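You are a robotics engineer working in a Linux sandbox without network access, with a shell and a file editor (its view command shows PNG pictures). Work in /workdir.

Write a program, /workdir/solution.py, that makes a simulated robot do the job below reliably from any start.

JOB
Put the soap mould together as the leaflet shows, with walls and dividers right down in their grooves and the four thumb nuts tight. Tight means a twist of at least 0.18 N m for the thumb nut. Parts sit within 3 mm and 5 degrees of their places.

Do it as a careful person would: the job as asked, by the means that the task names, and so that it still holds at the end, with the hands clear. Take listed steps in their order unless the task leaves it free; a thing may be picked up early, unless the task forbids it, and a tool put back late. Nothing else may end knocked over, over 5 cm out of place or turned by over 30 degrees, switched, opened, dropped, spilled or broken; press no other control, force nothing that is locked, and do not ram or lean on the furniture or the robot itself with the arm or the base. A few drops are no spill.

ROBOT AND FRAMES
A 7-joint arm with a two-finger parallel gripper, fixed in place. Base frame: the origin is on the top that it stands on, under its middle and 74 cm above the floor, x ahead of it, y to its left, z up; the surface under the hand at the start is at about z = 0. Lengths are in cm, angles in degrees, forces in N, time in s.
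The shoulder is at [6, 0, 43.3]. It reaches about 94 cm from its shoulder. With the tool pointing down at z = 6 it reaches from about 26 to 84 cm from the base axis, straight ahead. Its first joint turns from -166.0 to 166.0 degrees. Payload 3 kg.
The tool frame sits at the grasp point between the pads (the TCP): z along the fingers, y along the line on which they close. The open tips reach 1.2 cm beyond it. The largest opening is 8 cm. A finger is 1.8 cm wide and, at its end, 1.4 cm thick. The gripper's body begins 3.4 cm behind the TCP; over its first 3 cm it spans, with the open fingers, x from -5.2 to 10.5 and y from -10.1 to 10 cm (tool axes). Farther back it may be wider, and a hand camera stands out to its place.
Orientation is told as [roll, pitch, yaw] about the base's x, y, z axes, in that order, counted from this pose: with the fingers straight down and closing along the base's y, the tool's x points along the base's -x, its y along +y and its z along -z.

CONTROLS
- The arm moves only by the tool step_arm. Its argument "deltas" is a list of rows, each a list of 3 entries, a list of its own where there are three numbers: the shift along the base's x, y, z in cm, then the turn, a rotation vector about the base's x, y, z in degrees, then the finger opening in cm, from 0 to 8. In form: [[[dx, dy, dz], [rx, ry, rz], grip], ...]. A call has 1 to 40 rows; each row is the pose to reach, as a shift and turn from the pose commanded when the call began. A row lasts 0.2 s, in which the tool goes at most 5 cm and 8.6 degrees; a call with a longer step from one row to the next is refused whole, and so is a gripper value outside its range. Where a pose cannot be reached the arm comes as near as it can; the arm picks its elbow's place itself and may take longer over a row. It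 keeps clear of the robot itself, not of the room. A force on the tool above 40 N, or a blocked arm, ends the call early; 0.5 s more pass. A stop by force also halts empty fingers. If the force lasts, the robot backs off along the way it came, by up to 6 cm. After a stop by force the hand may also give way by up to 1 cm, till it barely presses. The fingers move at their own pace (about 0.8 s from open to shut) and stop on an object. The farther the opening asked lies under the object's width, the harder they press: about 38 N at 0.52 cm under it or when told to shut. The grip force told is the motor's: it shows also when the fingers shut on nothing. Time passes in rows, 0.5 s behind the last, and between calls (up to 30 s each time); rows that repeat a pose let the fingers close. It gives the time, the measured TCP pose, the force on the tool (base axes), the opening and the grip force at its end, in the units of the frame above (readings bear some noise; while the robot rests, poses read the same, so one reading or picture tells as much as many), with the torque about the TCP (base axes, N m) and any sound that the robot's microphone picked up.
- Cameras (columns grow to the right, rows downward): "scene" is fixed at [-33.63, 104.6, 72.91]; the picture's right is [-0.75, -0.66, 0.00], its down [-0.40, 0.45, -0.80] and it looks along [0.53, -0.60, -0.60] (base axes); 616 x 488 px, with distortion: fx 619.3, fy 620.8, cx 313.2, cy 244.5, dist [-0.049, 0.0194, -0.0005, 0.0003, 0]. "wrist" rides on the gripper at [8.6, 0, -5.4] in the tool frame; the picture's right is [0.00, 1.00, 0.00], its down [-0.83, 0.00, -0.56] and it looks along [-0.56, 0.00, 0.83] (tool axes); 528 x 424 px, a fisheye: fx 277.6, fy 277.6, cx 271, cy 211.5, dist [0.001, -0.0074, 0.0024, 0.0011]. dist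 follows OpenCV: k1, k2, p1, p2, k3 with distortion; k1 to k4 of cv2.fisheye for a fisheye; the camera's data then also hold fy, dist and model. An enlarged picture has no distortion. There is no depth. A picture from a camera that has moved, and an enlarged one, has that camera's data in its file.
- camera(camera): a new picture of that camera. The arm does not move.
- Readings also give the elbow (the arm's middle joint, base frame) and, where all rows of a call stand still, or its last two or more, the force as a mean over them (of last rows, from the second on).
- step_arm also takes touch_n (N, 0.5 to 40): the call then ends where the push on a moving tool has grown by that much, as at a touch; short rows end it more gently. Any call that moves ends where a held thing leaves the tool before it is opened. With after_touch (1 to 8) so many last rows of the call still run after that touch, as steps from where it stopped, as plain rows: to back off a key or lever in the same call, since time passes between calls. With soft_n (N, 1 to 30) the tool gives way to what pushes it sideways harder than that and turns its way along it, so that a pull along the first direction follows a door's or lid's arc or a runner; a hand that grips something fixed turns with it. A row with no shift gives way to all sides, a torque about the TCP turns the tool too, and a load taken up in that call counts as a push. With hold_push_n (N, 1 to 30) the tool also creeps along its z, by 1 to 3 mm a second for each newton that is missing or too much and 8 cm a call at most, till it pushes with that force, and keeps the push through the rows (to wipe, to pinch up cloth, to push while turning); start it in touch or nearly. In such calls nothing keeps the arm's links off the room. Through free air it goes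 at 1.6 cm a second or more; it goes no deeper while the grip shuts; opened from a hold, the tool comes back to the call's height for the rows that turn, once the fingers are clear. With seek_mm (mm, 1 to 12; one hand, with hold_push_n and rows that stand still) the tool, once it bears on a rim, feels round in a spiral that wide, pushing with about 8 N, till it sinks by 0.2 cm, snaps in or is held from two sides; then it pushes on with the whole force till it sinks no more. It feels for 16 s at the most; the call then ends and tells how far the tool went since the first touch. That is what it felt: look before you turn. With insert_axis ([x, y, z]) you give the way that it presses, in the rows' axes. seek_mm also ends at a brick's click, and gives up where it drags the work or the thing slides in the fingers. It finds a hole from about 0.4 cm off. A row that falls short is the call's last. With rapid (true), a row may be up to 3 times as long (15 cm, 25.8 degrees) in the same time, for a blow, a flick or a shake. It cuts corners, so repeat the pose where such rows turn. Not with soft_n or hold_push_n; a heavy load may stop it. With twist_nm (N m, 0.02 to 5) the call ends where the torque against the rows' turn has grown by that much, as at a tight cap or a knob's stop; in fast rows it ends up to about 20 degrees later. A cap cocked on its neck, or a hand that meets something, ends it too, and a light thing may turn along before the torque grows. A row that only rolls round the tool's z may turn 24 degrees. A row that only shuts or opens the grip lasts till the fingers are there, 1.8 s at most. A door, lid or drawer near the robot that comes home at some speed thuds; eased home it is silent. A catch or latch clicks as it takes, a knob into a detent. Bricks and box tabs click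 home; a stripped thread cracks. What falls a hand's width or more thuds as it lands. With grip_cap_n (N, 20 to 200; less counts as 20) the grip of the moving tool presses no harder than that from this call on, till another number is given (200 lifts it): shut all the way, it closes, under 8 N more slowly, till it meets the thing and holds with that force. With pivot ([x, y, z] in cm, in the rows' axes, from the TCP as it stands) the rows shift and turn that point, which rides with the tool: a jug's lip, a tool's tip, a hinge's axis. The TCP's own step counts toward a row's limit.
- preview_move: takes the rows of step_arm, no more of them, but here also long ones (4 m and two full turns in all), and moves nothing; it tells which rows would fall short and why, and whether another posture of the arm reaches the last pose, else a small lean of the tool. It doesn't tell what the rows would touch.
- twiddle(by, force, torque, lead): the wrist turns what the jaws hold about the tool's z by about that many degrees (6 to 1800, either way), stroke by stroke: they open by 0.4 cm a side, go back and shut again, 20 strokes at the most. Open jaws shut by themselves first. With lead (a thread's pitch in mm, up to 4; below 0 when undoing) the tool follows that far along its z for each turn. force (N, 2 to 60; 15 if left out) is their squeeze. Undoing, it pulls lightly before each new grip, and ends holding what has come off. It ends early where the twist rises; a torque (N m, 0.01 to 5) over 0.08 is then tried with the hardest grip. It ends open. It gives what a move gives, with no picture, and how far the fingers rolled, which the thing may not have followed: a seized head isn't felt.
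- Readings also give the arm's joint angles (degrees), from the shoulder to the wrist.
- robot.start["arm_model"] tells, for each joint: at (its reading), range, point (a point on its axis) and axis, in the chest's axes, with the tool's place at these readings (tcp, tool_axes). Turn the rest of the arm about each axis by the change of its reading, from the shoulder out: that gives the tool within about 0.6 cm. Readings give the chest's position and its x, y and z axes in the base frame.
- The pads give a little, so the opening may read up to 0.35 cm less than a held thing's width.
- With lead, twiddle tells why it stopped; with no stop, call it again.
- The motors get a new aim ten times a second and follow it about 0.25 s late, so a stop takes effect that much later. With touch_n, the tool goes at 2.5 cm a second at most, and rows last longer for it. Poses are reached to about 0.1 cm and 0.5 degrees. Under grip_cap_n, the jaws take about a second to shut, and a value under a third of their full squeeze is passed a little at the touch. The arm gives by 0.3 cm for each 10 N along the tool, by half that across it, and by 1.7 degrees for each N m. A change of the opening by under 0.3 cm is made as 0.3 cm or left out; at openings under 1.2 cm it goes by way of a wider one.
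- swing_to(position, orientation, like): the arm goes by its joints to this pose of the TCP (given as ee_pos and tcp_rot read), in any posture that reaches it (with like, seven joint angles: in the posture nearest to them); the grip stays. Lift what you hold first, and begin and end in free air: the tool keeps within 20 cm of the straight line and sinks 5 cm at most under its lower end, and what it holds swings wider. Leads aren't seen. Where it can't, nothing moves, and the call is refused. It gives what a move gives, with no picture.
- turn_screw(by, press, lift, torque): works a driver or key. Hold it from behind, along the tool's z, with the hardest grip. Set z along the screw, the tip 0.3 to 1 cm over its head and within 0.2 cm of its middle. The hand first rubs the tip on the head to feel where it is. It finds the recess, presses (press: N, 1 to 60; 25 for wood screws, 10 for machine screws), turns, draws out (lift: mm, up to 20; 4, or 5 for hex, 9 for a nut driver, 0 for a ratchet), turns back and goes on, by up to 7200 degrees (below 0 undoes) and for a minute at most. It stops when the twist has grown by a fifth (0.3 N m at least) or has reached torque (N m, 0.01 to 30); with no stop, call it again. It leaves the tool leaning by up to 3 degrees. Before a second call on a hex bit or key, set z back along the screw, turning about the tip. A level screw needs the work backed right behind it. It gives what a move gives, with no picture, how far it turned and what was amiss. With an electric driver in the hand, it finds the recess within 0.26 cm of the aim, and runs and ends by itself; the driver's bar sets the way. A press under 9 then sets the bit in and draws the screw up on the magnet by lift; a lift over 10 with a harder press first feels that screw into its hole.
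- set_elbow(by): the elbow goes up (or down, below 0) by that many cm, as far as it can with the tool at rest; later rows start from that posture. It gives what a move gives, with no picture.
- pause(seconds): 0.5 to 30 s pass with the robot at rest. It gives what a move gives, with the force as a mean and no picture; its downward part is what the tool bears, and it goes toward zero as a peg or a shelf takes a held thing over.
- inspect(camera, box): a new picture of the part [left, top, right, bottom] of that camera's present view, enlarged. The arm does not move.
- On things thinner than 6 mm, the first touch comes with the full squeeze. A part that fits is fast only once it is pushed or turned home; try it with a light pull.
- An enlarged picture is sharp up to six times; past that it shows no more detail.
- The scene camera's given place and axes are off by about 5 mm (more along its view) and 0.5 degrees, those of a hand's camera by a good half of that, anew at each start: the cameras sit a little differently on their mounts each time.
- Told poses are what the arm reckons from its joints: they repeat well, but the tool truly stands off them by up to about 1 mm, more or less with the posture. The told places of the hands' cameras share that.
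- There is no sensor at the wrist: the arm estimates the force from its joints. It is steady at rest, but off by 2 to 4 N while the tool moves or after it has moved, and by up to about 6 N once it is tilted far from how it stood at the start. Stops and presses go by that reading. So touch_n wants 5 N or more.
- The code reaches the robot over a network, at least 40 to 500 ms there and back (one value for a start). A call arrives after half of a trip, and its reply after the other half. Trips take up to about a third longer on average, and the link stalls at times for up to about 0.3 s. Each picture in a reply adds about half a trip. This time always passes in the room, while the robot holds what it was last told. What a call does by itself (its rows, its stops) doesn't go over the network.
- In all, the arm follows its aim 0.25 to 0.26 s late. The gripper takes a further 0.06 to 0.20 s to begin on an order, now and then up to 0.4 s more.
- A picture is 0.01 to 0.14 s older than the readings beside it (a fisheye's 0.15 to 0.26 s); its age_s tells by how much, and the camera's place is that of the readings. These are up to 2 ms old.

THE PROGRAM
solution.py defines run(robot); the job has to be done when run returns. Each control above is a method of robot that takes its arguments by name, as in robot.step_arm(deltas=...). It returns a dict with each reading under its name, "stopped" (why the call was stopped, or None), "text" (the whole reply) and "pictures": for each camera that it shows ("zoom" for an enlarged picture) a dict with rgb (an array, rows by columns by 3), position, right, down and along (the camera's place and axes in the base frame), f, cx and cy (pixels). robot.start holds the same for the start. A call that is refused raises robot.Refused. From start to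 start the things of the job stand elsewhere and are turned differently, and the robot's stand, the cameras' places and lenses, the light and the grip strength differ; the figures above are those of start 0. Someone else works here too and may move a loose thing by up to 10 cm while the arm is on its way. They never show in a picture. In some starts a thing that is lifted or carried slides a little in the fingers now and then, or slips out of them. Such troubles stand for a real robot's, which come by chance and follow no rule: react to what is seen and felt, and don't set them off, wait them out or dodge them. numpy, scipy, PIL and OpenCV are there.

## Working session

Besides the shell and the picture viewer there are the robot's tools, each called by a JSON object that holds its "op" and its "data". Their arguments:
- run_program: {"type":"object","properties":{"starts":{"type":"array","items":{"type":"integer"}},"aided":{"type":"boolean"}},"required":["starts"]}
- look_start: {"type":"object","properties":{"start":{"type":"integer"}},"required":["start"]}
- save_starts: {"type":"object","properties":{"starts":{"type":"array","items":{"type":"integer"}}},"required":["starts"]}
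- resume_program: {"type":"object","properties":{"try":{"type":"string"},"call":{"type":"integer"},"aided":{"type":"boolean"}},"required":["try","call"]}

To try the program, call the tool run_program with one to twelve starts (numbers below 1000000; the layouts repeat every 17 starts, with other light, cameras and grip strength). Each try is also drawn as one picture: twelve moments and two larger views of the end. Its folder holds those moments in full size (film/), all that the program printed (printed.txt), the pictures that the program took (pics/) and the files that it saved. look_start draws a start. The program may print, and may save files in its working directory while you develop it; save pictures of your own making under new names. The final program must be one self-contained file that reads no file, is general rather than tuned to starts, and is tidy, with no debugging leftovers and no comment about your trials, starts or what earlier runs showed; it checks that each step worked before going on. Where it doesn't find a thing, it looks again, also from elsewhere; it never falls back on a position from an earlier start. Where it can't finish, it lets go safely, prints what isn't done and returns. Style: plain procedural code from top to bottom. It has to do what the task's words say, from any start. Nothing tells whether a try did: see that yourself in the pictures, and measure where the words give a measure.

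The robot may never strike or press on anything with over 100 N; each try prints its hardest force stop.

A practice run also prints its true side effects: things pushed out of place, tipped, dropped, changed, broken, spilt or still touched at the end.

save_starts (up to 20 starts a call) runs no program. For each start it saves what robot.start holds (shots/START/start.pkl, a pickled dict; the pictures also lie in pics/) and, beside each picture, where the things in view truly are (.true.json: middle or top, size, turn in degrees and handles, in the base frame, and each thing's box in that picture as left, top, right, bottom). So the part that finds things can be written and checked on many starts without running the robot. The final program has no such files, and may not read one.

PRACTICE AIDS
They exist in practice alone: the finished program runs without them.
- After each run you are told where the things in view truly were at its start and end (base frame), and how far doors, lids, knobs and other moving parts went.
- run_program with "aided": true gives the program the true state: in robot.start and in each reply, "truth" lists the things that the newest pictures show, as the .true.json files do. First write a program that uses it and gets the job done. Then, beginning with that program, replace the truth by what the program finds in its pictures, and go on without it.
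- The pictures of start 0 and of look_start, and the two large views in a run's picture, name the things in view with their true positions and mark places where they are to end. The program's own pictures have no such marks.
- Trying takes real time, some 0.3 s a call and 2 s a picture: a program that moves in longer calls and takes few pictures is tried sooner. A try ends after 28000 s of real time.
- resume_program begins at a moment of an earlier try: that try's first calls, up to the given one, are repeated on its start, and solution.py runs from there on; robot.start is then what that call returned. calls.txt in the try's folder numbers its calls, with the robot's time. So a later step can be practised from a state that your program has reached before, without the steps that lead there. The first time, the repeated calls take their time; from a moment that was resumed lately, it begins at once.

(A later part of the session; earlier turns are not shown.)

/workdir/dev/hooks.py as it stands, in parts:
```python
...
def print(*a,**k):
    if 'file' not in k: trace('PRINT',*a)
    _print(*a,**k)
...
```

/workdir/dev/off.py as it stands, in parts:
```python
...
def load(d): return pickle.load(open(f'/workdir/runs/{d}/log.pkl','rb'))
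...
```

```bash
cd /workdir && cat src/60_handle.py
```

```text
# ---------------------------------------------------------------- choosing how to take a part

def way_in(tool, opening, skip=None):
    """The poses by which the hand comes down to a low pose, or None if they are not all free."""
    if not reachable(tool):
        return None
    low = shifted(tool, 1.5 * unit(UP - tool[:3, 1] * tool[2, 1]))
    before = low @ pose([0, 0, -2.5])
    top = overhead(before)
    if top is None or not reachable(before):
        return None
    way = line(top, before, 2.0) + line(before, low, 1.3)
    return [top, before, low] if all(clearance(step, opening, skip) > 0.2 for step in way) else None


def straight_holds(part):
    """Ways to take a wall, divider or bar across its width, the handiest first.

    Each is the tool's pose in the part's frame, and whether the part can be fitted in that hold.
    """
    kind, opening = part.kind, part.kind.size[1] + 1.4
    reach = kind.size[0] / 2 - 1.0
    options = itertools.product((0, -0.3, 0.3, -0.65, 0.65, -1, 1), (0, -12, 12, -25, 25, 38),
                                (0, -5, 5, -10, 10, -15, 15, -21, 21, -28, 28) if kind is BAR else (0,), (0, 180))
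    for share, pitch, roll, side in sorted(options, key=lambda o: 3 * abs(o[0]) + abs(o[1]) / 15 + abs(o[2]) / 2.5):
        hold = level((0, 0, 0), side) @ pose([share * reach - kind.offset, 0, 0], DOWN @ turn([roll, 0, 0]) @ turn([0, pitch, 0]))
        corners = [[(x, y, TIP) for x in (-0.6, 0.6)] for y in (-kind.size[1] / 2, kind.size[1] / 2)]
        bites = -apply(hold, corners)[..., 2].min(1)
        if not reachable(part.pose @ hold):
            continue
        for bite in np.arange(kind.depth + TIP + (bites[1] != bites[0]) * 0.3, 0.4, -0.1):
            sunk = shifted(hold, UP * (bites.max() - bite))
            least = bites.min() - bites.max() + bite
            if least < min(0.4 * kind.size[2], 1.2):
                break
            if clearance(part.pose @ sunk, opening) > 0.09:
                yield sunk, roll == 0 and abs(share) < 0.5 and abs(pitch) < 20 and least > 0.7
                break


def nut_holds(nut):
    """Ways to take a nut by its knob, those that best let it be stood upright first."""
    axis, middle = nut.pose[:3, 2], apply(nut.pose, [0, 0, -KNOB_HEIGHT / 2])
    across = heading(S.base[:, 0])
    if abs(axis[2]) > 0.8:
        yaws = [(across + spin, 0.3 * abs(np.sin(np.radians(spin)))) for spin in range(0, 360, 15)]
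    else:
        yaws = [(heading(axis) + side + spin, abs(spin) / 4) for side in (0, 180) for spin in (0, -12, 12, -24, 24)]
    options = []
    for (yaw, cost), lean in itertools.product(yaws, (0, -10, 10, -20, 20, -28, 30, 38, 44, 50)):
        tool = leaning(middle, yaw, lean)
        needed = upright_lean(tool[:3, :3].T @ axis)
        cost += abs(needed - np.clip(needed, -30, 46)) / 5 + (abs(lean) + abs(needed)) / 30 + (lean / 50) ** 4
        options.append((cost, tool, lean == 0 and axis[2] > 0.9))
    for _, tool, ready in sorted(options, key=lambda option: option[0]):
        for lift in (0, 0.2, 0.4, 0.6, 0.75, 0.9, 1.05):
            if clearance(shifted(tool, UP * lift), NUT.size[1] + 1.2, nut) > 0.1:
                yield inv(nut.pose) @ shifted(tool, UP * lift), ready and lift < 0.8
                break


def leaning(place, yaw, lean):
    """The tool leaning about its closing line; a lean above zero lifts its camera."""
    return hand_down(place, yaw) @ pose(axes=turn([0, lean, 0]))


def upright_lean(axis):
    """The lean at which an axis, given in the tool frame, points up."""
    return np.degrees(np.arctan2(axis[0], -axis[2]))


def squared(in_hand):
    """A part's pose in the hand once the pads have centred it and turned it square to them."""
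    up = unit(in_hand[:3, 2] * [1, 0, 1])
    side = np.array([0, np.sign(in_hand[1, 1]) or 1.0, 0])
    return pose(in_hand[:3, 3] * [1, 0, 1], np.array([np.cross(side, up), side, up]).T)


def free_seats(kind):
    """Where a part of this kind may still go, from the measured base and the grooves that take it."""
    height = kind.size[2]
    if kind is SIDE:
        seats = [level((0, v * STUD_V, height), 90 + 90 * v) for v in (1, -1)]
    elif kind is END:
        seats = [level((9.6 * u, 0, height), 90 * u) for u in (1, -1)]
    elif kind is BAR:
        seats = [level((STUD_U * u, 0, SIDE.size[2] + height), yaw) for u in (1, -1) for yaw in (90, -90)]
    elif kind is NUT:
        seats = [pose((STUD_U * u, STUD_V * v, STUD_HEIGHT - kind.entry + height))
                 for u, v in ((1, 1), (-1, -1), (1, -1), (-1, 1))]
    else:
        seats = [level((0, 0, height), yaw + 90 * (kind is SHORT)) for yaw in (0, 180)]
    seats = [S.base @ seat for seat in seats]
    seats = [seat for seat in seats if all(apart(seat, part.pose) > 2 for part in of_kind(S.fitted, kind))]
    return [in_grooves(kind, seat) for seat in seats] if kind in (END, LONG, SHORT) else seats


def in_grooves(kind, seat):
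    grooves = np.array([apply(part.pose, [place, part.kind.size[1] / 2 - depth, 0])
                        for part in S.fitted if part.kind.stuff == "wood" for place, _, depth in part.kind.notches])
    a, b = (grooves[np.linalg.norm(grooves - apply(seat, [end * kind.size[0] / 2, 0, 0]), axis=1).argmin()] for end in (-1, 1))
    middle = (a + b) / 2
    if kind is SHORT:
        middle += (of_kind(S.fitted, LONG)[0].pose[:3, 3] - middle) / 3
    return level([*middle[:2], seat[2, 3]], heading(b - a))


def usable_seat(kind, in_hand):
    """The first free seat that the hand can bring a part to, or None."""
    for seat in sorted(free_seats(kind), key=lambda seat: apart(seat, S.last.pose)):
        tool = seat @ inv(in_hand)
        if clearance(tool, kind.size[1] + 1.0, S.last) > 0 and reachable(tool) and reachable(shifted(tool, UP * (TRAVEL_Z - tool[2, 3]))):
            return seat
    return None


def plan_grasp(part):
    """A hold that lets the part be fitted, or else one to lay it down better; with the way to it."""
    opening, stopgap, tried = part.kind.size[1] + 1.3, None, 0
    for hold, ready in nut_holds(part) if part.kind is NUT else straight_holds(part):
        tried += stopgap is not None
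        if tried > 12:
            break
        if not ready and stopgap is not None:
            continue
        ready = ready and (part.kind is NUT or usable_seat(part.kind, inv(hold)) is not None)
        way = way_in(part.pose @ hold, opening, part)
        if way is not None and ready:
            return hold, way, True
        if way is not None and stopgap is None:
            stopgap = hold, way, False
    if stopgap is None:
        raise Trouble(f"the {part.kind.name} cannot be reached")
    return stopgap


# ---------------------------------------------------------------- taking, holding and laying down

def pick(part, hold, way):
    """Takes a part and lifts it to travelling height."""
    kind = part.kind
    rise()
    set_fingers(min(8.0, kind.size[1] + 1.3))
    travel(way[0])
    S.way_out = way[::-1]
    if not move(way[1]):
        raise Trouble("the way down is blocked")
    confirm_place(part)
    tool = part.pose @ hold
    arrived = run_rows(line(S.aim, shifted(tool, way[2][:3, 3] - part.pose[:3, 3] + part.pose[:3, 3] - tool[:3, 3]), 0.5) + line(way[2], tool, 0.3), touch_n=7)
    if not arrived and np.linalg.norm(S.aim[:3, 3] - tool[:3, 3]) > 0.35:
        raise Trouble(f"the fingers met something on the way to the {kind.name}")
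    set_fingers(0.0)
    S.held, view = part, look()
    part.in_hand = inv(view.tool) @ part.pose
    if kind is NUT:
        knob = apply(part.in_hand, [0, 0, -KNOB_HEIGHT / 2]) * [1, 0, 1]
        part.in_hand = pose(knob, squared(part.in_hand)[:3, :3]) @ pose([0, 0, KNOB_HEIGHT / 2])
    else:
        part.in_hand = squared(part.in_hand)
    forget(part)
    check_width(part)
    if kind is not NUT:
        frame, quality = fit([view], kind, view.tool @ part.in_hand, (0.04, 0.08, 0.02, 0.01, 0.1, 0.05), reaches=(0.15, 0.1))
        trace("gripped", inv(part.in_hand) @ inv(view.tool) @ frame, quality)
        if quality > 0.5:
            part.in_hand = inv(view.tool) @ frame
    rise()
    check_width(part)


def confirm_place(part):
    """A last look from just above a part, which someone may have moved."""
    view = look()
    frame, quality = fit([view], part.kind, part.pose, (0.1, 0.1, 0.03, 0.3, 0.3, 0.5), reaches=(0.25, 0.12))
    trace("confirm", inv(part.pose) @ frame, quality)
    if quality < 0.3:
        raise Trouble(f"the {part.kind.name} is not where it was")
    if quality > 0.6:
        part.pose = frame


def check_width(part):
    """Makes sure that the fingers still have the part between them."""
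    width, wanted = S.reading["gripper_width"], part.kind.size[1] - 0.15 * (part.kind is NUT)
    if not max(0.12, wanted - 0.4) < width < wanted + 0.4:
        raise Trouble(f"the {part.kind.name} is not in the fingers")


def check_hold(part):
    """Looks at the part in the hand and notes if it has slid; gives the view and whether it has."""
    view, kind = look(), part.kind
    check_width(part)
    if kind is NUT:
        return view, False
    results = []
    for drop, pitch in itertools.product((0, 0.7, 1.4, 2.1) if kind is not BAR else (0, 0.5), (0, -5, 5, -12, 12)):
        guess = view.tool @ pose([0, 0, drop], turn([0, pitch, 0])) @ part.in_hand
        frame, quality = fit([view], kind, guess, (0.15, 0.02, 0.5, 0.01, 3, 0.05), reaches=(0.3, 0.12, 0.06))
        results.append((quality + 0.08 * (not results), inv(view.tool) @ frame))
    quality, in_hand = max(results, key=lambda result: result[0])
    change = inv(part.in_hand) @ in_hand
    slid = quality > 0.5 and (abs(change[2, 3]) > 0.25 or tilt(change) > 1.8)
    trace("held", change, quality, slid)
    if slid:
        part.in_hand = in_hand
    return view, slid


def free_spots(kind):
    """Level poses for a part on free stretches of the board, the nearest and roomiest first."""
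    low = [(into, half) for into, half in obstacles() if (half[:2] < 30).all()]
    spots = []
    for u, v, yaw in itertools.product(range(-37, 38, 2), np.arange(-16.5, 10, 1.5), (0,) if kind is NUT else (0, 90)):
        frame = S.base @ level((u, v, BOARD[1][2] + kind.size[2]), yaw)
        reach = np.linalg.norm(frame[:2, 3] - SHOULDER)
        if 33 < reach < 68:
            length, width, height = kind.size
            foot = apply(frame, box_points((-length / 2 - 1, -width / 2 - 1, -height), (length / 2 + 1, width / 2 + 1, -height), 1.5))
            room = gaps(foot + 0.8 * UP + [0, 0, 0], low)
            room = np.where(room == foot[:, 2] + 0.8, 9, room).min()
            if room > 0.4 and (ground(foot) == BOARD_TOP).all():
                spots.append((apart(frame, S.aim) / 12 - min(room, 3) + abs(reach - 48) / 8 + max(0, v) / 3, frame))
    return [frame for _, frame in sorted(spots, key=lambda spot: spot[0])]


def resting_tools(part):
    """Tool poses that would put the held part down on a free spot, a nut as nearly upright as it can."""
    spots = free_spots(part.kind)
    if part.kind is not NUT:
        for spot, side in itertools.product(spots[:40], (0, 180)):
            yield spot @ level((0, 0, 0), side) @ inv(part.in_hand)
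        return
    needed, rims = upright_lean(part.in_hand[:3, 2]), apply(part.in_hand, np.vstack(nut_rims()))
    for share in (1, 0.9, 0.8, 0.5, 0):
        for spot, spin in itertools.product(spots[:40:4], range(0, 360, 30)):
            tool = leaning([*spot[:2, 3], 0], heading(S.aim[:, 1]) - 90 + spin, share * np.clip(needed, -33, 50))
            yield shifted(tool, UP * (BOARD_TOP - apply(tool, rims)[:, 2].min()))


def lower_to_board(part):
    """Brings the held part down on a free spot of the board."""
    opening = part.kind.size[1] + 1.0
    for tool in resting_tools(part):
        for lift in (0, 0.25, 0.5):
            way = clearance(shifted(tool, UP * lift), opening) > 0.02 and way_in(shifted(tool, UP * lift), opening)
            if way:
                travel(way[0])
                S.way_out = way[::-1]
                check_width(part)
                if move(way[1]):
                    run_rows(line(S.aim, way[2], 0.5) + line(way[2], shifted(tool, UP * (lift or -0.4)), 0.15), touch_n=6)
                return
    raise Trouble(f"there is no room to put the {part.kind.name} down")


def release(part):
    """Opens the fingers and notes where the part is left."""
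    part.pose = S.aim @ part.in_hand
    set_fingers(min(8.0, max(part.kind.size[1], S.reading["gripper_width"]) + 1.0))
    S.held = None


def lay_down(part):
    lower_to_board(part)
    release(part)
    S.loose.append(part)
    rise()


def grip_afresh(part):
    """Stands a part that has slid on the board, and takes it again at the proper depth without leaving it."""
    kind = part.kind
    lower_to_board(part)
    frame = S.aim @ part.in_hand
    frame = level([*frame[:2, 3], BOARD_TOP + kind.size[2]], heading(frame[:, 0]))
    set_fingers(kind.size[1] + 0.4)
    along = apply(inv(frame), S.aim[:3, 3])[0]
    tool = hand_down(apply(frame, [along, 0, -kind.depth]), heading(S.aim[:, 1]) - 90)
    move(tool, stride=0.4, touch_n=7)
    set_fingers(0.0)
    view = look()
    check_width(part)
    guess = settle([view], kind, view.tool @ squared(inv(view.tool) @ frame), [(0.8, 0.1)] + [(0, 1)] * 5)
    frame, _ = fit([view], kind, guess, (0.3, 0.08, 0.02, 0.01, 0.1, 0.05), reaches=(0.3, 0.1))
    part.in_hand, S.way_out = inv(view.tool) @ frame, []
    rise()
```

```bash
cd /workdir && cat src/70_job.py dev/hooks.py dev/off.py dev/mont.py mk.sh
```

```text
# ---------------------------------------------------------------- fitting walls, dividers and bars

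def search_offsets(step):
    """Level offsets to try, from none outward."""
    yield from [np.zeros(3)] * 2
    for radius, count in ((1, 4), (1.5, 8), (2.6, 10)):
        for angle in (np.arange(count) * (count // 2 + 1 if count > 4 else 1)) * 360 / count:
            yield step * radius * level_way(angle)


def nearest_seat(kind, seat):
    return min(free_seats(kind), key=lambda other: np.linalg.norm(other - seat))


def insert(part):
    """Lowers the held part into its seat, feeling for the way in."""
    kind = part.kind
    for _ in range(4):
        if check_hold(part)[1] and not well_held(part):
            grip_afresh(part)
        else:
            break
    seat = usable_seat(kind, part.in_hand)
    if seat is None:
        raise Trouble(f"the {kind.name} cannot be brought to its place in this hold")

    def over(height, offset=np.zeros(3)):
        return shifted(seat @ pose(offset) @ inv(part.in_hand), UP * height)

    travel(over(max(kind.entry + 2.5, TRAVEL_Z - over(0)[2, 3])))
    check_width(part)
    for number, offset in enumerate(search_offsets(0.08)):
        if number % 5 == 0:
            if number == 0:
                check_hold(part)
            move(over(kind.entry + 1.2), touch_n=8)
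            view, _ = check_hold(part)
            remeasure_mould(view, 0.05, [part_box(kind, view.tool @ part.in_hand)])
            seat = nearest_seat(kind, seat)
        move(over(kind.entry + 0.4, offset))
        if move(over(kind.entry - 0.7, offset), stride=0.1, touch_n=5):
            run_rows(line(S.aim, over(0.4, offset), 0.4) + line(over(0.4, offset), over(-0.4, offset), 0.1), touch_n=9)
        check_width(part)
        short = S.aim[2, 3] - over(0)[2, 3]
        if abs(short) > 0.17 and check_hold(part)[1]:
            short = S.aim[2, 3] - over(0)[2, 3]
        trace("tap", number, round(short, 2))
        if abs(short) < 0.22:
            return seat
        move(shifted(S.aim, UP * (over(kind.entry + 0.4)[2, 3] - S.aim[2, 3])), stride=1.0)
    raise Trouble(f"the {kind.name} does not go in")


def well_held(part):
    """Whether a part hangs straight enough and deep enough in the fingers to be fitted as it is."""
    tips = apply(inv(part.in_hand), [0, 0, TIP])
    return tips[2] < -min(1.3, 0.55 * part.kind.size[2]) and abs(upright_lean(part.in_hand[:3, 2]) - part.lean) < 2.5


def seated(kind, view):
    """The pose of a part that the view shows right down in a free seat, or None."""
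    blockers = part_boxes(S.fitted)
    for seat in free_seats(kind):
        frame, quality = fit([view], kind, seat, (0.1, 0.1, 0.2, 0.01, 0.7, 0.4), blockers, (0.25, 0.12, 0.1))
        change = inv(seat) @ frame
        trace("seated?", change, quality)
        if quality > 0.6 and np.linalg.norm(change[:3, 3]) < 0.3 and tilt(change) < 1.5:
            return fit([view], kind, seat, (0.1, 0.1, 0.003, 0.01, 0.01, 0.4), blockers, (0.2, 0.1))[0]
    return None


def fit_part(kind):
    """Takes one wall, divider or bar to its seat; tells whether it is there now."""
    part = locate(kind)
    hold, way, ready = plan_grasp(part)
    trace("plan", hold, ready)
    pick(part, hold, way)
    part.lean = upright_lean(part.in_hand[:3, 2])
    if not ready:
        lay_down(part)
        return False
    insert(part)
    release(part)
    return note_seated(kind)


def note_seated(kind):
    frame = seated(kind, look_at_mould())
    if frame is not None:
        S.fitted.append(Record(kind=kind, pose=frame))
    return frame is not None


# ---------------------------------------------------------------- the thumb nuts

def stud_under(seat):
    """The seat of a nut, set right by a close look at its stud from above."""
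    tip = shifted(seat, UP * (NUT.entry - NUT.size[2]))
    go_to_lookout(tip[:3, 3], 12.0, None, 0.05)
    view = look_closely(tip[:3, 3], 1.5)
    guess = settle([view], STUD, tip, [(0.4, 0.05), (0.4, 0.05)] + [(0, 1)] * 4)
    frame, quality = fit([view], STUD, guess, (0.1, 0.1, 0.003, 0.01, 0.01, 0.01), reaches=(0.08, 0.05))
    trace("stud", inv(tip) @ frame, quality)
    return shifted(seat, frame[:3, 3] - tip[:3, 3]) if quality > 0.5 else seat


def turning_yaw(seat):
    """A yaw of the tool over a seat from which it can turn clockwise by more than half a turn."""
    bearing = heading(seat[:2, 3] - SHOULDER)
    return bearing + 160


def start_nut(nut, seat):
    """Sets the held nut on its stud and turns it till a light pull finds the thread holding."""
    yaw = turning_yaw(seat)
    in_hand = nut.in_hand[:3, 3]

    def over(height, offset, spin=0.0):
        return hand_down(apply(seat, offset) + UP * height, yaw - spin) @ pose(-in_hand)

    travel(over(TRAVEL_Z + 0.5 - seat[2, 3] + in_hand[2] * -1, np.zeros(3)))
    for number, offset in enumerate(itertools.islice(search_offsets(0.12), 1, 10)):
        check_width(nut)
        move(over(NUT.entry + 1.2, offset))
        move(over(-0.2, offset), stride=0.1, touch_n=5)
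        height = S.aim[2, 3] - over(0, offset)[2, 3]
        check_width(nut)
        if height < 0.25:
            continue
        run_rows([over(height, offset, spin) for spin in range(10, 231, 10)], hold_push_n=5)
        S.aim = over(S.aim[2, 3] - over(0, offset)[2, 3], offset, 230)
        before = S.aim[2, 3]
        move(shifted(S.aim, UP * 0.6), stride=0.1, touch_n=7)
        trace("nut start", number, round(height, 2), round(before - over(0, offset)[2, 3], 2), round(S.aim[2, 3] - before, 2))
        check_width(nut)
        if S.aim[2, 3] - before < 0.35:
            return shifted(seat @ pose(offset), UP * (NUT.entry - 0.12))
        move(shifted(S.aim, UP * 1.0))
        swing(over(NUT.entry + 2.5, offset), 0)
    raise Trouble("the thumb nut does not take the thread")


def tighten(frame):
    """Runs the nut whose top is at this pose down and tight; tells whether its twist was reached."""
    set_fingers(NUT.size[1] + 1.2)
    move(hand_down(frame[:3, 3] - 0.5 * UP, heading(S.aim[:, 1]) - 90), stride=0.5, touch_n=8)
    rolled = 0.0
    for torque in (0.25,) * 8:
        seated_by_now = rolled > 360 * (10 * NUT.entry / THREAD_LEAD + 1)
        S.reading = S.robot.twiddle(by=90 if seated_by_now else 900, lead=THREAD_LEAD, torque=0.215 if seated_by_now else torque)
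        S.aim, S.opening = measured(), S.reading["gripper_width"]
        rolled += S.reading["fingers rolled"]
        trace("twiddle", S.reading["fingers rolled"], S.reading["ee_pos"], S.reading["stopped"])
        if "rose to the torque" in str(S.reading["stopped"]):
            return True
    return False


def fit_nut():
    """Takes one nut to its stud and tightens it; tells whether it is tight now."""
    seat = stud_under(free_seats(NUT)[0])
    while True:
        nut = locate(NUT)
        hold, way, ready = plan_grasp(nut)
        trace("plan", nut.pose @ hold, ready)
        pick(nut, hold, way)
        if ready:
            break
        lay_down(nut)
        S.turns += 1
        if S.turns > 12:
            raise Trouble("the thumb nut cannot be stood upright")
    frame = start_nut(nut, seat)
    S.held = None
    tight = tighten(frame)
    S.fitted.append(Record(kind=NUT, pose=seat, tight=tight))
    return tight


# ---------------------------------------------------------------- the job

def prepare(robot):
    S.robot, S.reading = robot, robot.start
    S.model, S.chest = robot.start["arm_model"], np.array(robot.start["chest position"])
    S.aim, S.opening, S.way_out, S.held, S.last = measured(), 8.0, [], None, None
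    S.body_points = np.vstack([box_points(low, high, 1.4) for low, high in HAND_BOXES] +
                              [[(x, y, z) for x, z in CAMERA_OUTLINE for y in (-1.4, 0, 1.4)]])
    S.fixtures, S.racks, S.loose, S.fitted, S.false_spots, S.turns = [box(pose(), *STAND)], [], [], [], [], 0
    S.mount, S.lens_error = pose(LENS, turn([0, -34.18, 0]) @ turn([0, 0, 90])), pose()


def recover(kind):
    """After a mishap: puts down what is still held, and sees whether a lost part fell into its seat."""
    part = S.held
    if part is not None and S.reading["gripper_width"] > 0.12 and S.opening == 0:
        lay_down(part)
    elif part is not None:
        S.held = None
        rise()
        if kind is not NUT and note_seated(kind):
            return
        S.loose.append(part)
    rise()


def run(robot):
    prepare(robot)
    try:
        search(KIT, find_base()[1:])
        note_racks()
        for part in S.loose:
            trace("stock", part.kind.name, part.pose)
        for kind in KIT:
            tries = 0
            while len(of_kind(S.fitted, kind)) < kind.count:
                tries += 1
                if tries > 4 * kind.count + 4:
                    raise Trouble(f"too many tries with the {kind.name}")
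                try:
                    fit_nut() if kind is NUT else fit_part(kind)
                except Trouble as trouble:
                    print(f"trying again: {trouble}")
                    recover(kind)
        print("The mould is put together.")
    except Trouble as trouble:
        print(f"Not finished: {trouble}")
    rise()


import pickle, time
np.set_printoptions(precision=2,suppress=True,legacy='1.25',linewidth=200)
LOG=[]; _wv=wrist_view; _run=run
def fmt(a):
    if isinstance(a,np.ndarray) and a.shape==(4,4):
        return str(a[:3,3].round(2))+str(Rotation.from_matrix(a[:3,:3]).as_euler('xyz',degrees=True).round(1))
    if isinstance(a,(float,np.floating)): return f'{a:.2f}'
    return str(a)
TR=open('trace.txt','w')
def trace(*a): print(f"{S.reading['t']:.0f} #{len(LOG)-1}",*map(fmt,a),file=TR,flush=True)
_print=print
def print(*a,**k):
    if 'file' not in k: trace('PRINT',*a)
    _print(*a,**k)
def wrist_view(picture):
    import sys,copy
    p=dict(picture); f=sys._getframe(1); names=[]
    while f and len(names)<3:
        if f.f_code.co_name not in('look','look_closely'): names.append(f.f_code.co_name)
        f=f.f_back
    p['tag']=names[0]; p['rep']={k:v for k,v in S.reading.items() if k not in('pictures','truth','arm_model')}; p['aim']=S.aim; p['truth']=S.truth
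    p['state']=dict(lens=S.lens_error,base=getattr(S,'base',None),loose=[(q.kind.name,q.pose) for q in S.loose],fitted=[(q.kind.name,q.pose) for q in S.fitted],held=S.held and (S.held.kind.name,getattr(S.held,'in_hand',None)),racks=list(S.racks))
    LOG.append(p); return _wv(picture)
class Spy:
    def __init__(s,r): s.r=r; s.start=r.start; s.Refused=r.Refused
    def __getattr__(s,n):
        def call(**k):
            out=getattr(s.r,n)(**k)
            if n in('camera','inspect'): S.truth=out.get('truth')
            if n in('step_arm','swing_to') and out['stopped'] and 'changed by as much' not in out['stopped']: trace('STOP',n,out['stopped'][:110],out['ee_pos'])
            return out
        return call
def run(robot):
    S.truth=None; t=time.time()
    try: _run(Spy(robot))
    finally:
        pickle.dump(LOG,open('log.pkl','wb')); trace('real time',round(time.time()-t),'cpu',round(time.process_time()))
import sys,glob,pickle,time
sys.path.insert(0,'/workdir/dev')
for f in sorted(glob.glob('/workdir/src/*.py')): exec(compile(open(f).read(),f,'exec'))
from mont import mont
np.set_printoptions(precision=2,suppress=True,legacy='1.25',linewidth=170)
def offline(start=0):
    st=pickle.load(open(f'/workdir/shots/{start}/start.pkl','rb'))
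    S.reading,S.chest,S.model=st,np.array(st['chest position']),st['arm_model']
    S.aim,S.opening,S.held=measured(),8.0,None
    S.body_points=np.vstack([box_points(a,b,1.4) for a,b in HAND_BOXES]+[[(x,y,z) for x,z in CAMERA_OUTLINE for y in(-1.4,0,1.4)]])
    S.fixtures,S.loose,S.fitted=[box(pose(),*STAND)],[],[]
    S.lens_error=pose(); S.mount=pose(LENS,np.array([[0,1,0],[-.8273,0,-.5618],[-.5618,0,.8273]]).T); S.mount[:3,:3]=Rotation.from_matrix(S.mount[:3,:3]).as_matrix()
    S.balance=np.ones(3,np.float32)
    return st
def load(d): return pickle.load(open(f'/workdir/runs/{d}/log.pkl','rb'))
def vw(p):
    S.reading=p['rep']; return wrist_view(p)
import sys,pickle,cv2,numpy as np
def mont(ims,cols,out,size=None,labels=None):
    if size: ims=[cv2.resize(i,(int(i.shape[1]*size/max(i.shape[:2])),int(i.shape[0]*size/max(i.shape[:2]))),interpolation=cv2.INTER_AREA) for i in ims]
    H=max(i.shape[0] for i in ims); W=max(i.shape[1] for i in ims); rows=(len(ims)+cols-1)//cols
    M=np.zeros((rows*H,cols*W,3),np.uint8)
    for k,i in enumerate(ims):
        i=i.copy()
        if labels: cv2.putText(i,str(labels[k]),(4,16),0,0.55,(255,0,255),2)
        M[k//cols*H:k//cols*H+i.shape[0],k%cols*W:k%cols*W+i.shape[1]]=i
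    cv2.imwrite(out,M[...,::-1])
if __name__=='__main__':
    L=pickle.load(open(sys.argv[1]+'/log.pkl','rb'))
    idx=eval(sys.argv[2]) if len(sys.argv)>2 else range(len(L))
    mont([L[i]['rgb'] for i in idx],int(sys.argv[3]) if len(sys.argv)>3 else 3,'/tmp/a.png',int(sys.argv[4]) if len(sys.argv)>4 else None,[f"{i} {L[i]['tag']}" for i in idx])
#!/bin/bash
cd /workdir; cat src/*.py dev/hooks.py > solution.py; python3 -m py_compile solution.py && wc -l solution.py
```

```bash
cd /workdir && ./mk.sh
```

```text
1526 solution.py
```

{"op": "run_program", "data": {"starts": [1], "aided": true}}

```text
start 1: the program ran to its end; ended at 730 s after 465 calls; force stops 0; side effects: none; picture: runs/016_start1/film.png
truly, at the start (base frame, cm): side wall middle [33.5, 50.0, 3.5], turned 180.0 degrees; end wall middle [34.5, 56.0, 3.5], turned 180.0 degrees; clamp bar middle [37.1, 69.4, 1.8], turned 69.0 degrees; side wall middle [33.5, 12.0, 3.5], turned 0.0 degrees; end wall middle [34.5, 6.0, 3.5], turned 0.0 degrees; clamp bar middle [27.5, -8.2, 1.8], turned -46.0 degrees; long divider middle [34.5, 61.5, 3.4], turned 0.0 degrees; short divider middle [34.5, 0.5, 3.4], turned 0.0 degrees; thumb nut middle [13.7, 46.7, 1.2], turned -172.0 degrees; thumb nut middle [10.7, 33.6, 1.2], turned 2.0 degrees; thumb nut middle [14.0, 28.1, 1.2], turned -1.0 degrees; thumb nut middle [9.9, 22.3, 1.2], turned -178.0 degrees; mould base middle [34.5, 31.0, 5.4], turned -90.0 degrees; mould work board middle [31.5, 31.0, 1.2], turned -90.0 degrees; soap mould leaflet middle [58.5, 31.0, 13.3], turned -90.0 degrees
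truly, at the end (base frame, cm): side wall middle [41.4, 31.1, 5.5], turned 90.0 degrees; end wall middle [34.6, 40.7, 5.5], turned 180.0 degrees; clamp bar middle [34.4, 42.3, 8.3], turned -90.0 degrees; side wall middle [27.7, 31.1, 5.5], turned -90.0 degrees; end wall middle [34.6, 21.5, 5.5], turned 0.0 degrees; clamp bar middle [34.5, 19.9, 8.3], turned -90.0 degrees; long divider middle [34.5, 31.1, 5.4], turned 90.0 degrees; short divider middle [34.5, 31.1, 5.4], turned 0.0 degrees; thumb nut middle [13.7, 46.7, 1.2], turned -172.0 degrees; thumb nut middle [10.7, 33.6, 1.2], turned 2.0 degrees; thumb nut middle [14.0, 28.1, 1.2], turned -1.0 degrees; thumb nut middle [9.9, 22.3, 1.2], turned -178.0 degrees; soap mould leaflet middle [58.5, 31.0, 13.3], turned -90.0 degrees; mould base middle [34.5, 31.0, 5.4], turned -90.0 degrees; mould work board middle [31.5, 31.0, 1.2], turned -90.0 degrees
trying again: the side wall is not in the fingers
trying again: there is no place to look from
trying again: there is no place to look from
trying again: there is no place to look from
trying again: there is no place to look from
trying again: there is no place to look from
trying again: there is no place to look from
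trying again: there is no place to look from
trying again: there is no place to look from
trying again: there is no place to look from
trying again: there is no place to look from
trying again: there is no place to look from
trying again: there is no place to look from
trying again: there is no place to look from
trying again: there is no place to look from
trying again: there is no place to look from
trying again: there is no place to look from
trying again: there is no place to look from
trying again: there is no place to look from
trying again: there is no place to look from
trying again: there is no place to look from
Not finished: too many tries with the thumb nut
```

```bash
cd /workdir && cut -c1-170 runs/016_start1/trace.txt | head -90
```

```text
85 #14 stock side wall [33.46 12.04  5.71][-0.   0.   0.3]
85 #14 stock side wall [33.47 50.01  5.61][   0.    -0.  -179.9]
85 #14 stock end wall [34.39 56.04  5.68][  -0.    -0.  -179.9]
85 #14 stock end wall [34.46  6.06  5.71][-0.  -0.   0.3]
85 #14 stock long divider [34.46 61.54  5.45][ 0.  -0.   0.1]
85 #14 stock short divider [34.6   0.27  5.55][-0.  -0.  -0.2]
85 #14 stock clamp bar [37.12 69.6   2.2 ][  0.   0. 160.]
85 #14 stock thumb nut [14.86 45.34  2.4 ][0. 0. 0.]
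85 #14 stock thumb nut [12.26 32.94  2.4 ][0. 0. 0.]
85 #14 stock thumb nut [14.61 28.37  2.4 ][0. 0. 0.]
85 #14 stock thumb nut [45.41 92.12  2.4 ][0. 0. 0.]
89 #15 located side wall [33.47 50.06  5.65][  -0.    -0.1 -180. ] 0.99
89 #15 plan [-1.   0.  -1.6][180.   0. 180.] True
100 #16 confirm [0.04 0.05 0.05][ 0.  -0.1  0.1] 0.92
105 #17 gripped [0.03 0.03 0.01][ 0. -0. -0.] 0.77
112 #18 held [ 0.   -0.    0.02][-0.  -0.2 -0. ] 0.80 False
117 #19 held [ 0.   -0.01  0.  ][ 0.  -0.1 -0. ] 0.78 False
122 #20 held [ 0.01 -0.01  0.01][ 0.  -0.2 -0. ] 0.75 False
135 #20 tap 0 -0.03
142 #21 seated? [-0.03 -0.05 -0.03][-0.  -0.   0.2] 0.94
146 #22 located side wall [33.52 12.06  5.68][0.  0.  0.2] 0.99
146 #22 plan [ 1.  -0.  -1.6][180.   0.  -0.] True
157 #23 confirm [-0.07 -0.03  0.03][ 0.   0.2 -0.2] 0.97
163 #24 gripped [ 0.   -0.03  0.  ][0. 0. 0.] 0.81
169 #25 held [ 0.14 -0.   -1.53][-0.   0.1 -0.1] 0.97 True
195 #27 held [-0.    0.    0.01][ 0.   0.3 -0. ] 0.80 False
200 #28 held [0.   0.01 0.02][-0.   0.4 -0. ] 0.79 False
200 #28 STOP step_arm stopped in row 2: the held thing left the tool; the commanded pose is now the measured one [27.71, 30.11, 13.78]
205 #29 PRINT trying again: the side wall is not in the fingers
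211 #30 seated? [-0.03  0.05 -0.06][-0.  -0.   0.2] 0.91
215 #31 located end wall [34.43 56.06  5.68][  0.  -0. 180.] 0.89
215 #31 plan [ 0.   0.  -1.6][180.   0. 180.] True
225 #32 confirm [ 0.01  0.03 -0.01][-0.  -0.1  0. ] 0.93
231 #33 gripped [ 0.01  0.03 -0.  ][ 0. -0. -0.] 0.65
237 #34 held [ 0.01 -0.   -0.01][ 0.  -0.1 -0. ] 0.70 False
242 #35 held [ 0.01 -0.    0.  ][ 0.  -0.2 -0. ] 0.68 False
247 #36 held [ 0.01 -0.   -0.  ][ 0.  -0.1 -0. ] 0.68 False
259 #36 tap 0 -0.05
268 #37 seated? [ 0.   -0.    0.03][0.  0.1 0.1] 0.04
268 #37 seated? [-0.14 -0.06 -0.08][ 0.  -0.1 -0. ] 0.91
272 #38 located end wall [34.49  6.08  5.68][-0.   0.   0.2] 1.00
272 #38 plan [ 0.   0.  -1.6][180.   0. 180.] True
279 #39 confirm [ 0.03  0.02 -0.02][-0.   0.2 -0.2] 0.82
284 #40 gripped [0.   0.05 0.01][ 0. -0. -0.] 0.64
291 #41 held [ 0.05 -0.   -0.  ][-0.  -0.7  0. ] 0.77 False
296 #42 held [ 0.12 -0.01 -0.02][-0.  0.  0.] 0.63 False
301 #43 held [ 0.02 -0.01  0.01][ 0.  -0.6 -0. ] 0.68 False
312 #43 tap 0 -0.03
319 #44 seated? [ 0.08  0.02 -0.05][ 0.  -0.1 -0. ] 1.00
323 #45 located long divider [34.45 61.57  5.58][ 0.  -0.  -0.1] 0.90
323 #45 plan [-1.   0.  -1.6][180.   0. 180.] True
329 #46 confirm [ 0.04 -0.02 -0.01][-0.1  0.2  0.2] 0.86
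335 #47 gripped [-0.01  0.03 -0.01][ 0. -0. -0.] 0.63
342 #48 held [-0.01 -0.   -0.04][-0.  -0.5 -0. ] 0.96 False
349 #49 held [-0.02  0.   -0.03][-0.  -0.8 -0. ] 1.02 False
354 #50 held [-0.01 -0.   -0.01][-0.  -0.9 -0. ] 0.98 False
366 #50 tap 0 -0.01
374 #51 seated? [-0.06 -0.09  0.02][-0.   0.5  0.1] 0.83
378 #52 located short divider [34.5   0.58  5.59][ 0. -0.  0.] 0.98
378 #52 plan [ 1.7  0.  -1.6][180.   0. 180.] True
384 #53 confirm [ 0.04  0.01 -0.02][-0.2  0.2 -0.1] 0.88
390 #54 gripped [0.02 0.02 0.  ][-0.  0. -0.] 0.97
397 #55 held [ 0.03  0.   -0.06][ 0.   0.5 -0. ] 1.06 False
402 #56 held [ 0.02  0.   -0.05][-0.   0.3  0. ] 0.97 False
407 #57 held [ 0.03  0.   -0.05][-0.   0.4  0. ] 1.00 False
419 #57 tap 0 -0.03
424 #58 seated? [ 0.03 -0.01  0.13][-0.  -0.2 -0.1] 0.94
438 #60 located clamp bar [37.02 69.42  2.4 ][ -0.   -0.  159.5] 0.75
438 #60 plan [0.   0.   0.12][180.   0. 180.] True
447 #61 confirm [-0.02 -0.01 -0.03][ 0.  -0.1  0. ] 0.88
454 #62 gripped [0.02 0.03 0.  ][-0.  -0.1 -0. ] 0.85
460 #63 held [ 0.    0.   -0.02][-0.  -0.1 -0. ] 1.01 False
467 #64 held [ 0.    0.   -0.03][-0.  -0.1 -0. ] 0.95 False
472 #65 held [-0.    0.   -0.02][ 0.  -0.2 -0. ] 0.95 False
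482 #65 tap 0 -0.04
488 #66 seated? [ 0.07 -0.03  0.08][0.  0.3 0. ] 0.11
488 #66 seated? [-0.07  0.03  0.08][-0.  -0.3  0. ] 0.11
488 #66 seated? [-0.03  0.08 -0.08][-0.   0.1  0. ] 0.95
558 #79 located clamp bar [35.23 44.22  2.93][-2.9  2.6 -1.6] 0.40
614 #90 located clamp bar [27.48 -8.15  2.4 ][ 0.  -0.  43.8] 0.81
614 #90 plan [0.   0.   0.32][180. -12. 180.] True
623 #91 confirm [ 0.05  0.02 -0.03][-0.   0.1 -0. ] 0.97
630 #92 gripped [-0.04  0.03 -0.  ][-0.  0. -0.] 0.96
636 #93 held [ 0.    0.   -0.06][-0.   0.1 -0. ] 1.05 False
641 #94 held [ 0.   -0.   -0.05][-0.  0. -0.] 1.07 False
646 #95 held [-0.   -0.   -0.05][-0.  0. -0.] 1.05 False
655 #95 tap 0 -0.06
661 #96 seated? [ 0.05  0.13 -0.15][-0.   0.1 -0.1] 0.82
665 #98 stud [-0.08  0.03  0.  ][-0. -0. -0.] 1.00
665 #98 PRINT trying again: there is no place to look from
```

```bash
cd /workdir && python3 dev/mont.py runs/016_start1 "range(0,16)" 4 400
```

```text
(no output)
```

View /tmp/a.png

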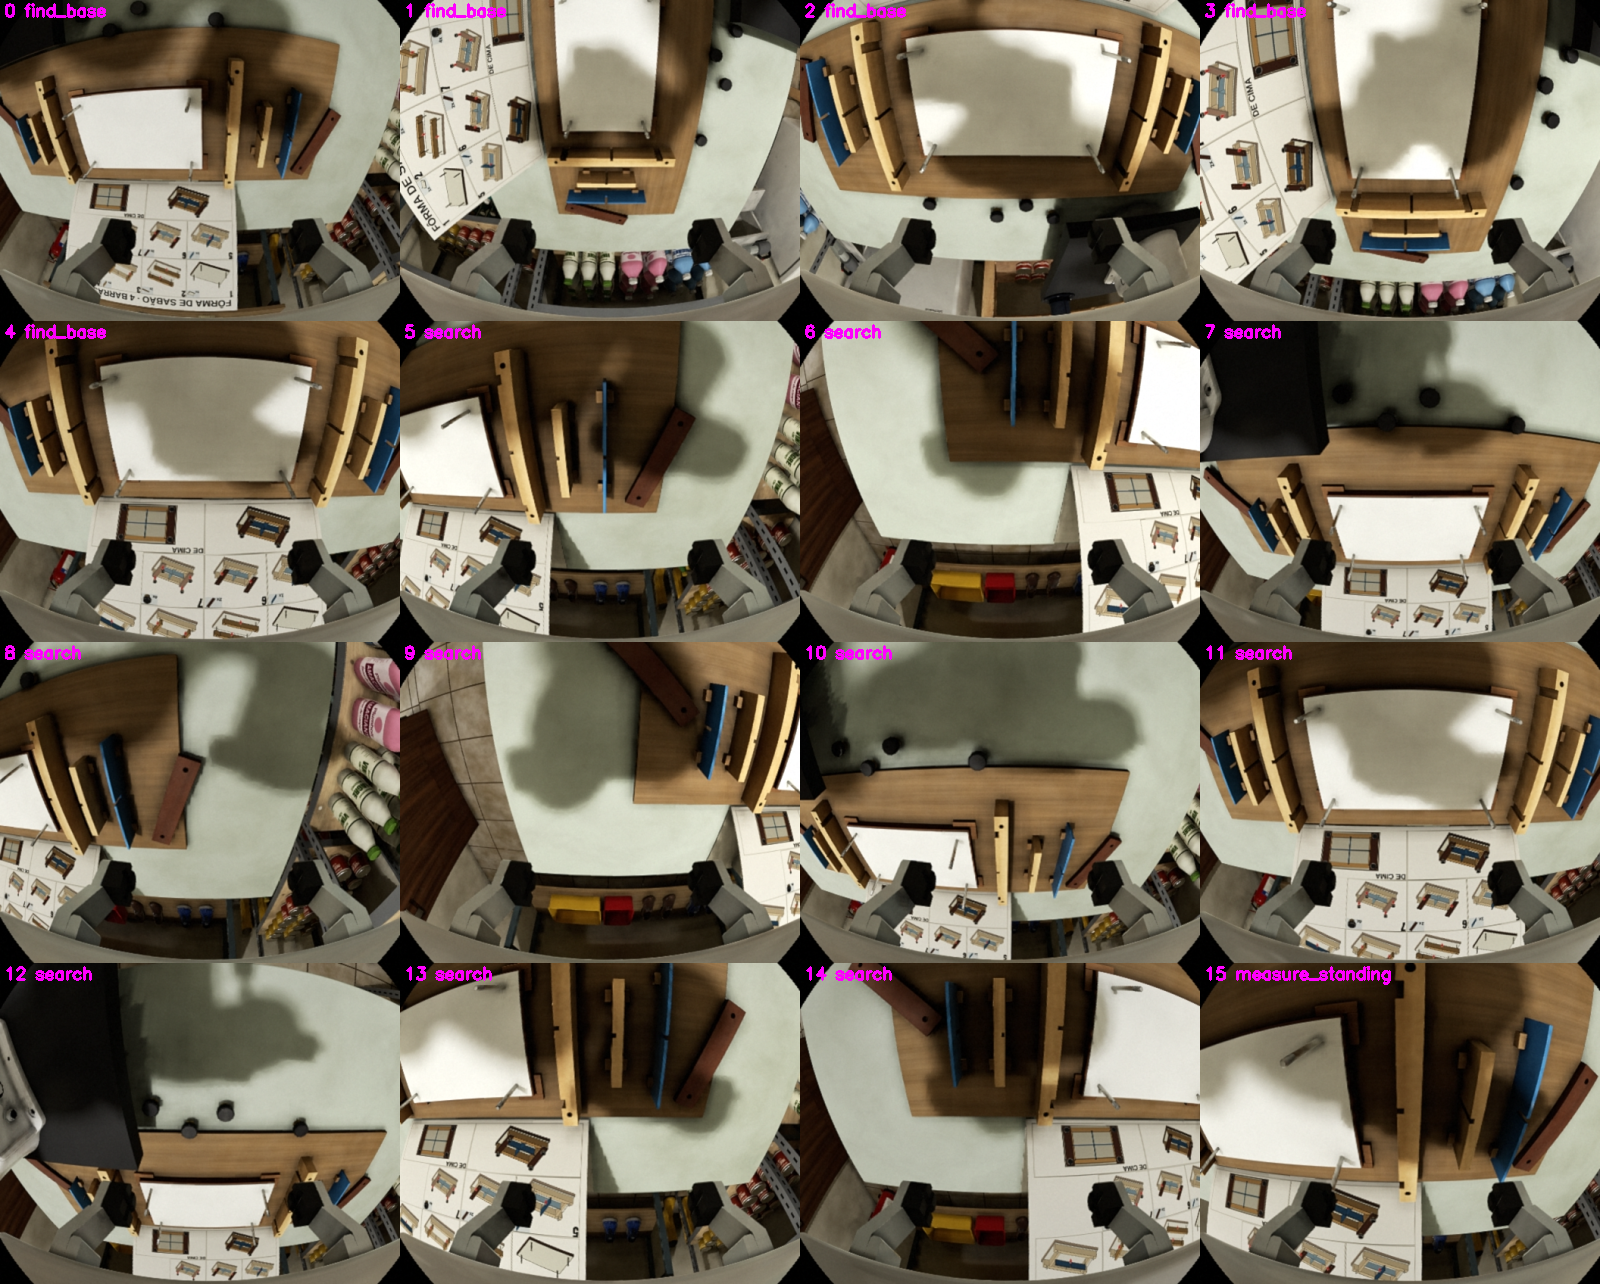

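```bash
cd /workdir && cat dev/truth.py && python3 - <<'E'
import json,glob
f=sorted(glob.glob('shots/14/pics/*true.json'))[0]
t=json.load(open(f))
t=t if isinstance(t,list) else t[list(t)[0]]
for x in t:
    if 'nut' in x['name'] or 'bar' in x['name']: print(x)
E
ls shots; python3 dev/truth.py | cut -c1-330
```

```text
import json,glob
def truth(s):
    t=json.load(open(glob.glob(f'/workdir/shots/{s}/pics/*scene.true.json')[0]))
    if isinstance(t,dict): t=t.get('things',t)
    return t
if __name__=='__main__':
  for s in range(17):
    t=truth(s)
    print(s,'base',[x['centre'][:2] for x in t if x['name']=='mould base'],'| bars',[(x['centre'],x['yaw'],x['tilt']) for x in t if x['name']=='clamp bar'])
    print('     nuts',[(x['centre'],x['tilt']) if x['tilt'] else x['centre'] for x in t if x['name']=='thumb nut'])
0
1
10
1006
11
12
13
14
15
16
17
2
23
3
31
4
40
5
5003
57
6
7
8
9
0 base [[34.5, 41.0]] | bars [([29.3, 78.0, 1.8], -69.0, 0), ([39.0, -2.8, 1.4], 19.0, 6)]
     nuts [[12.9, 56.8, 1.2], [9.7, 42.3, 1.2], [10.3, 35.1, 1.2], [9.7, 30.0, 1.2]]
1 base [[34.5, 31.0]] | bars [([37.1, 69.4, 1.8], 69.0, 0), ([27.5, -8.2, 1.8], -46.0, 0)]
     nuts [[13.7, 46.7, 1.2], [10.7, 33.6, 1.2], ([14.0, 28.1, 1.2], 3), [9.9, 22.3, 1.2]]
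2 base [[34.5, 41.0]] | bars [([29.0, 76.2, 1.8], -95.0, 0), ([37.7, -4.5, 0.6], -93.0, 0)]
     nuts [[16.9, 48.4, 2.4], [11.6, 46.7, 1.2], ([13.8, 39.8, 1.2], 2), [11.1, 27.4, 1.2]]
3 base [[34.5, 36.0]] | bars [([31.7, 76.5, 1.7], -71.0, 16), ([39.8, -1.4, 1.8], -91.0, 0)]
     nuts [[19.0, 43.7, 2.4], [19.0, 39.5, 2.4], [18.1, 34.0, 2.4], [11.4, 32.2, 1.2]]
4 base [[34.5, 36.0]] | bars [([32.9, 75.4, 1.8], -115.0, 0), ([34.4, -5.2, 1.3], -90.0, 26)]
     nuts [[12.7, 48.1, 1.2], [21.8, 42.0, 2.4], [12.0, 34.0, 1.2], [19.0, 25.5, 2.4]]
5 base [[34.5, 41.0]] | bars [([36.5, 77.5, 1.8], -90.0, 0), ([36.2, -0.5, 1.4], -104.0, 14)]
     nuts [[16.5, 53.6, 2.4], [21.6, 49.9, 2.4], [13.6, 33.0, 1.2], [11.8, 26.7, 1.2]]
6 base [[39.0, 34.5]] | bars [([0.2, 40.2, 1.8], 28.0, 0), ([82.0, 33.1, 1.5], -65.0, 6)]
     nuts [[31.8, 10.4, 1.2], [34.8, 16.1, 2.4], [42.4, 15.2, 2.4], ([46.9, 13.2, 1.3], 90)]
7 base [] | bars [([36.5, 77.5, 1.8], -90.0, 0), ([37.9, 0.1, 1.5], -81.0, 20)]
     nuts [[17.7, 55.6, 2.4], [9.6, 47.8, 1.2], [15.5, 38.1, 2.4], [12.7, 30.5, 1.2]]
8 base [[34.5, 36.0]] | bars [([39.0, 76.9, 1.7], -4.0, 7), ([31.7, -9.8, 0.6], -111.0, 0)]
     nuts [[21.7, 43.5, 2.4], [13.2, 37.3, 1.2], [9.0, 30.2, 1.2], ([14.0, 25.6, 1.2], 3)]
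9 base [[34.5, 41.0]] | bars [([36.5, 77.5, 1.8], -90.0, 0), ([36.1, -5.0, 1.3], -6.0, 5)]
     nuts [[18.2, 46.9, 2.4], [13.7, 42.5, 1.2], ([14.1, 32.6, 1.2], 4), [19.0, 30.5, 2.4]]
10 base [[34.5, 36.0]] | bars [([34.0, 75.3, 1.8], -106.0, 0), ([33.2, -6.5, 1.5], -16.0, 6)]
     nuts [[11.0, 44.9, 1.2], [15.9, 37.1, 2.4], [10.6, 34.3, 1.2], ([13.7, 28.4, 1.2], 70)]
11 base [] | bars [([28.0, 76.2, 1.8], -134.0, 10), ([37.3, -9.3, 1.3], -35.0, 5)]
     nuts [[16.1, 53.2, 2.4], [17.2, 40.1, 2.4], [12.1, 27.9, 1.2], [19.0, 25.5, 2.4]]
12 base [[34.5, 36.0]] | bars [([36.5, 72.5, 1.8], -90.0, 0), ([39.6, -8.3, 1.3], -123.0, 7)]
     nuts [[13.0, 45.7, 1.2], [9.4, 41.3, 1.2], [9.8, 28.9, 1.2], [15.4, 27.3, 2.4]]
13 base [[34.5, 36.0]] | bars [([37.0, 76.8, 1.6], 109.0, 14), ([35.2, -6.4, 1.5], 10.0, 6)]
     nuts [[17.9, 44.0, 2.4], [19.0, 39.5, 2.4], ([13.8, 33.9, 1.2], 2), [15.7, 26.8, 2.4]]
14 base [[34.5, 36.0]] | bars [([34.3, 75.8, 1.8], -46.0, 0), ([34.3, -3.8, 1.8], 44.0, 0)]
     nuts [([9.4, 52.6, 1.2], 180), ([14.0, 39.3, 1.2], 3), ([13.9, 29.9, 1.2], 3), [17.1, 23.2, 2.4]]
15 base [[34.5, 41.0]] | bars [([28.9, 78.8, 1.8], -119.0, 0), ([32.7, -4.4, 1.2], -53.0, 6)]
     nuts [[9.5, 51.3, 1.2], ([13.6, 45.1, 1.2], 71), [17.5, 37.0, 2.4], [19.0, 30.5, 2.4]]
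16 base [[34.5, 41.0]] | bars [([27.6, 79.5, 1.8], -92.0, 0), ([32.0, 1.6, 1.8], 60.0, 0)]
     nuts [[11.6, 53.2, 1.2], [11.6, 47.7, 1.2], [9.0, 33.8, 1.2], [11.6, 26.8, 1.2]]Traceback (most recent call last):
  File "<stdin>", line 5, in <module>
TypeError: 'float' object is not iterable
```

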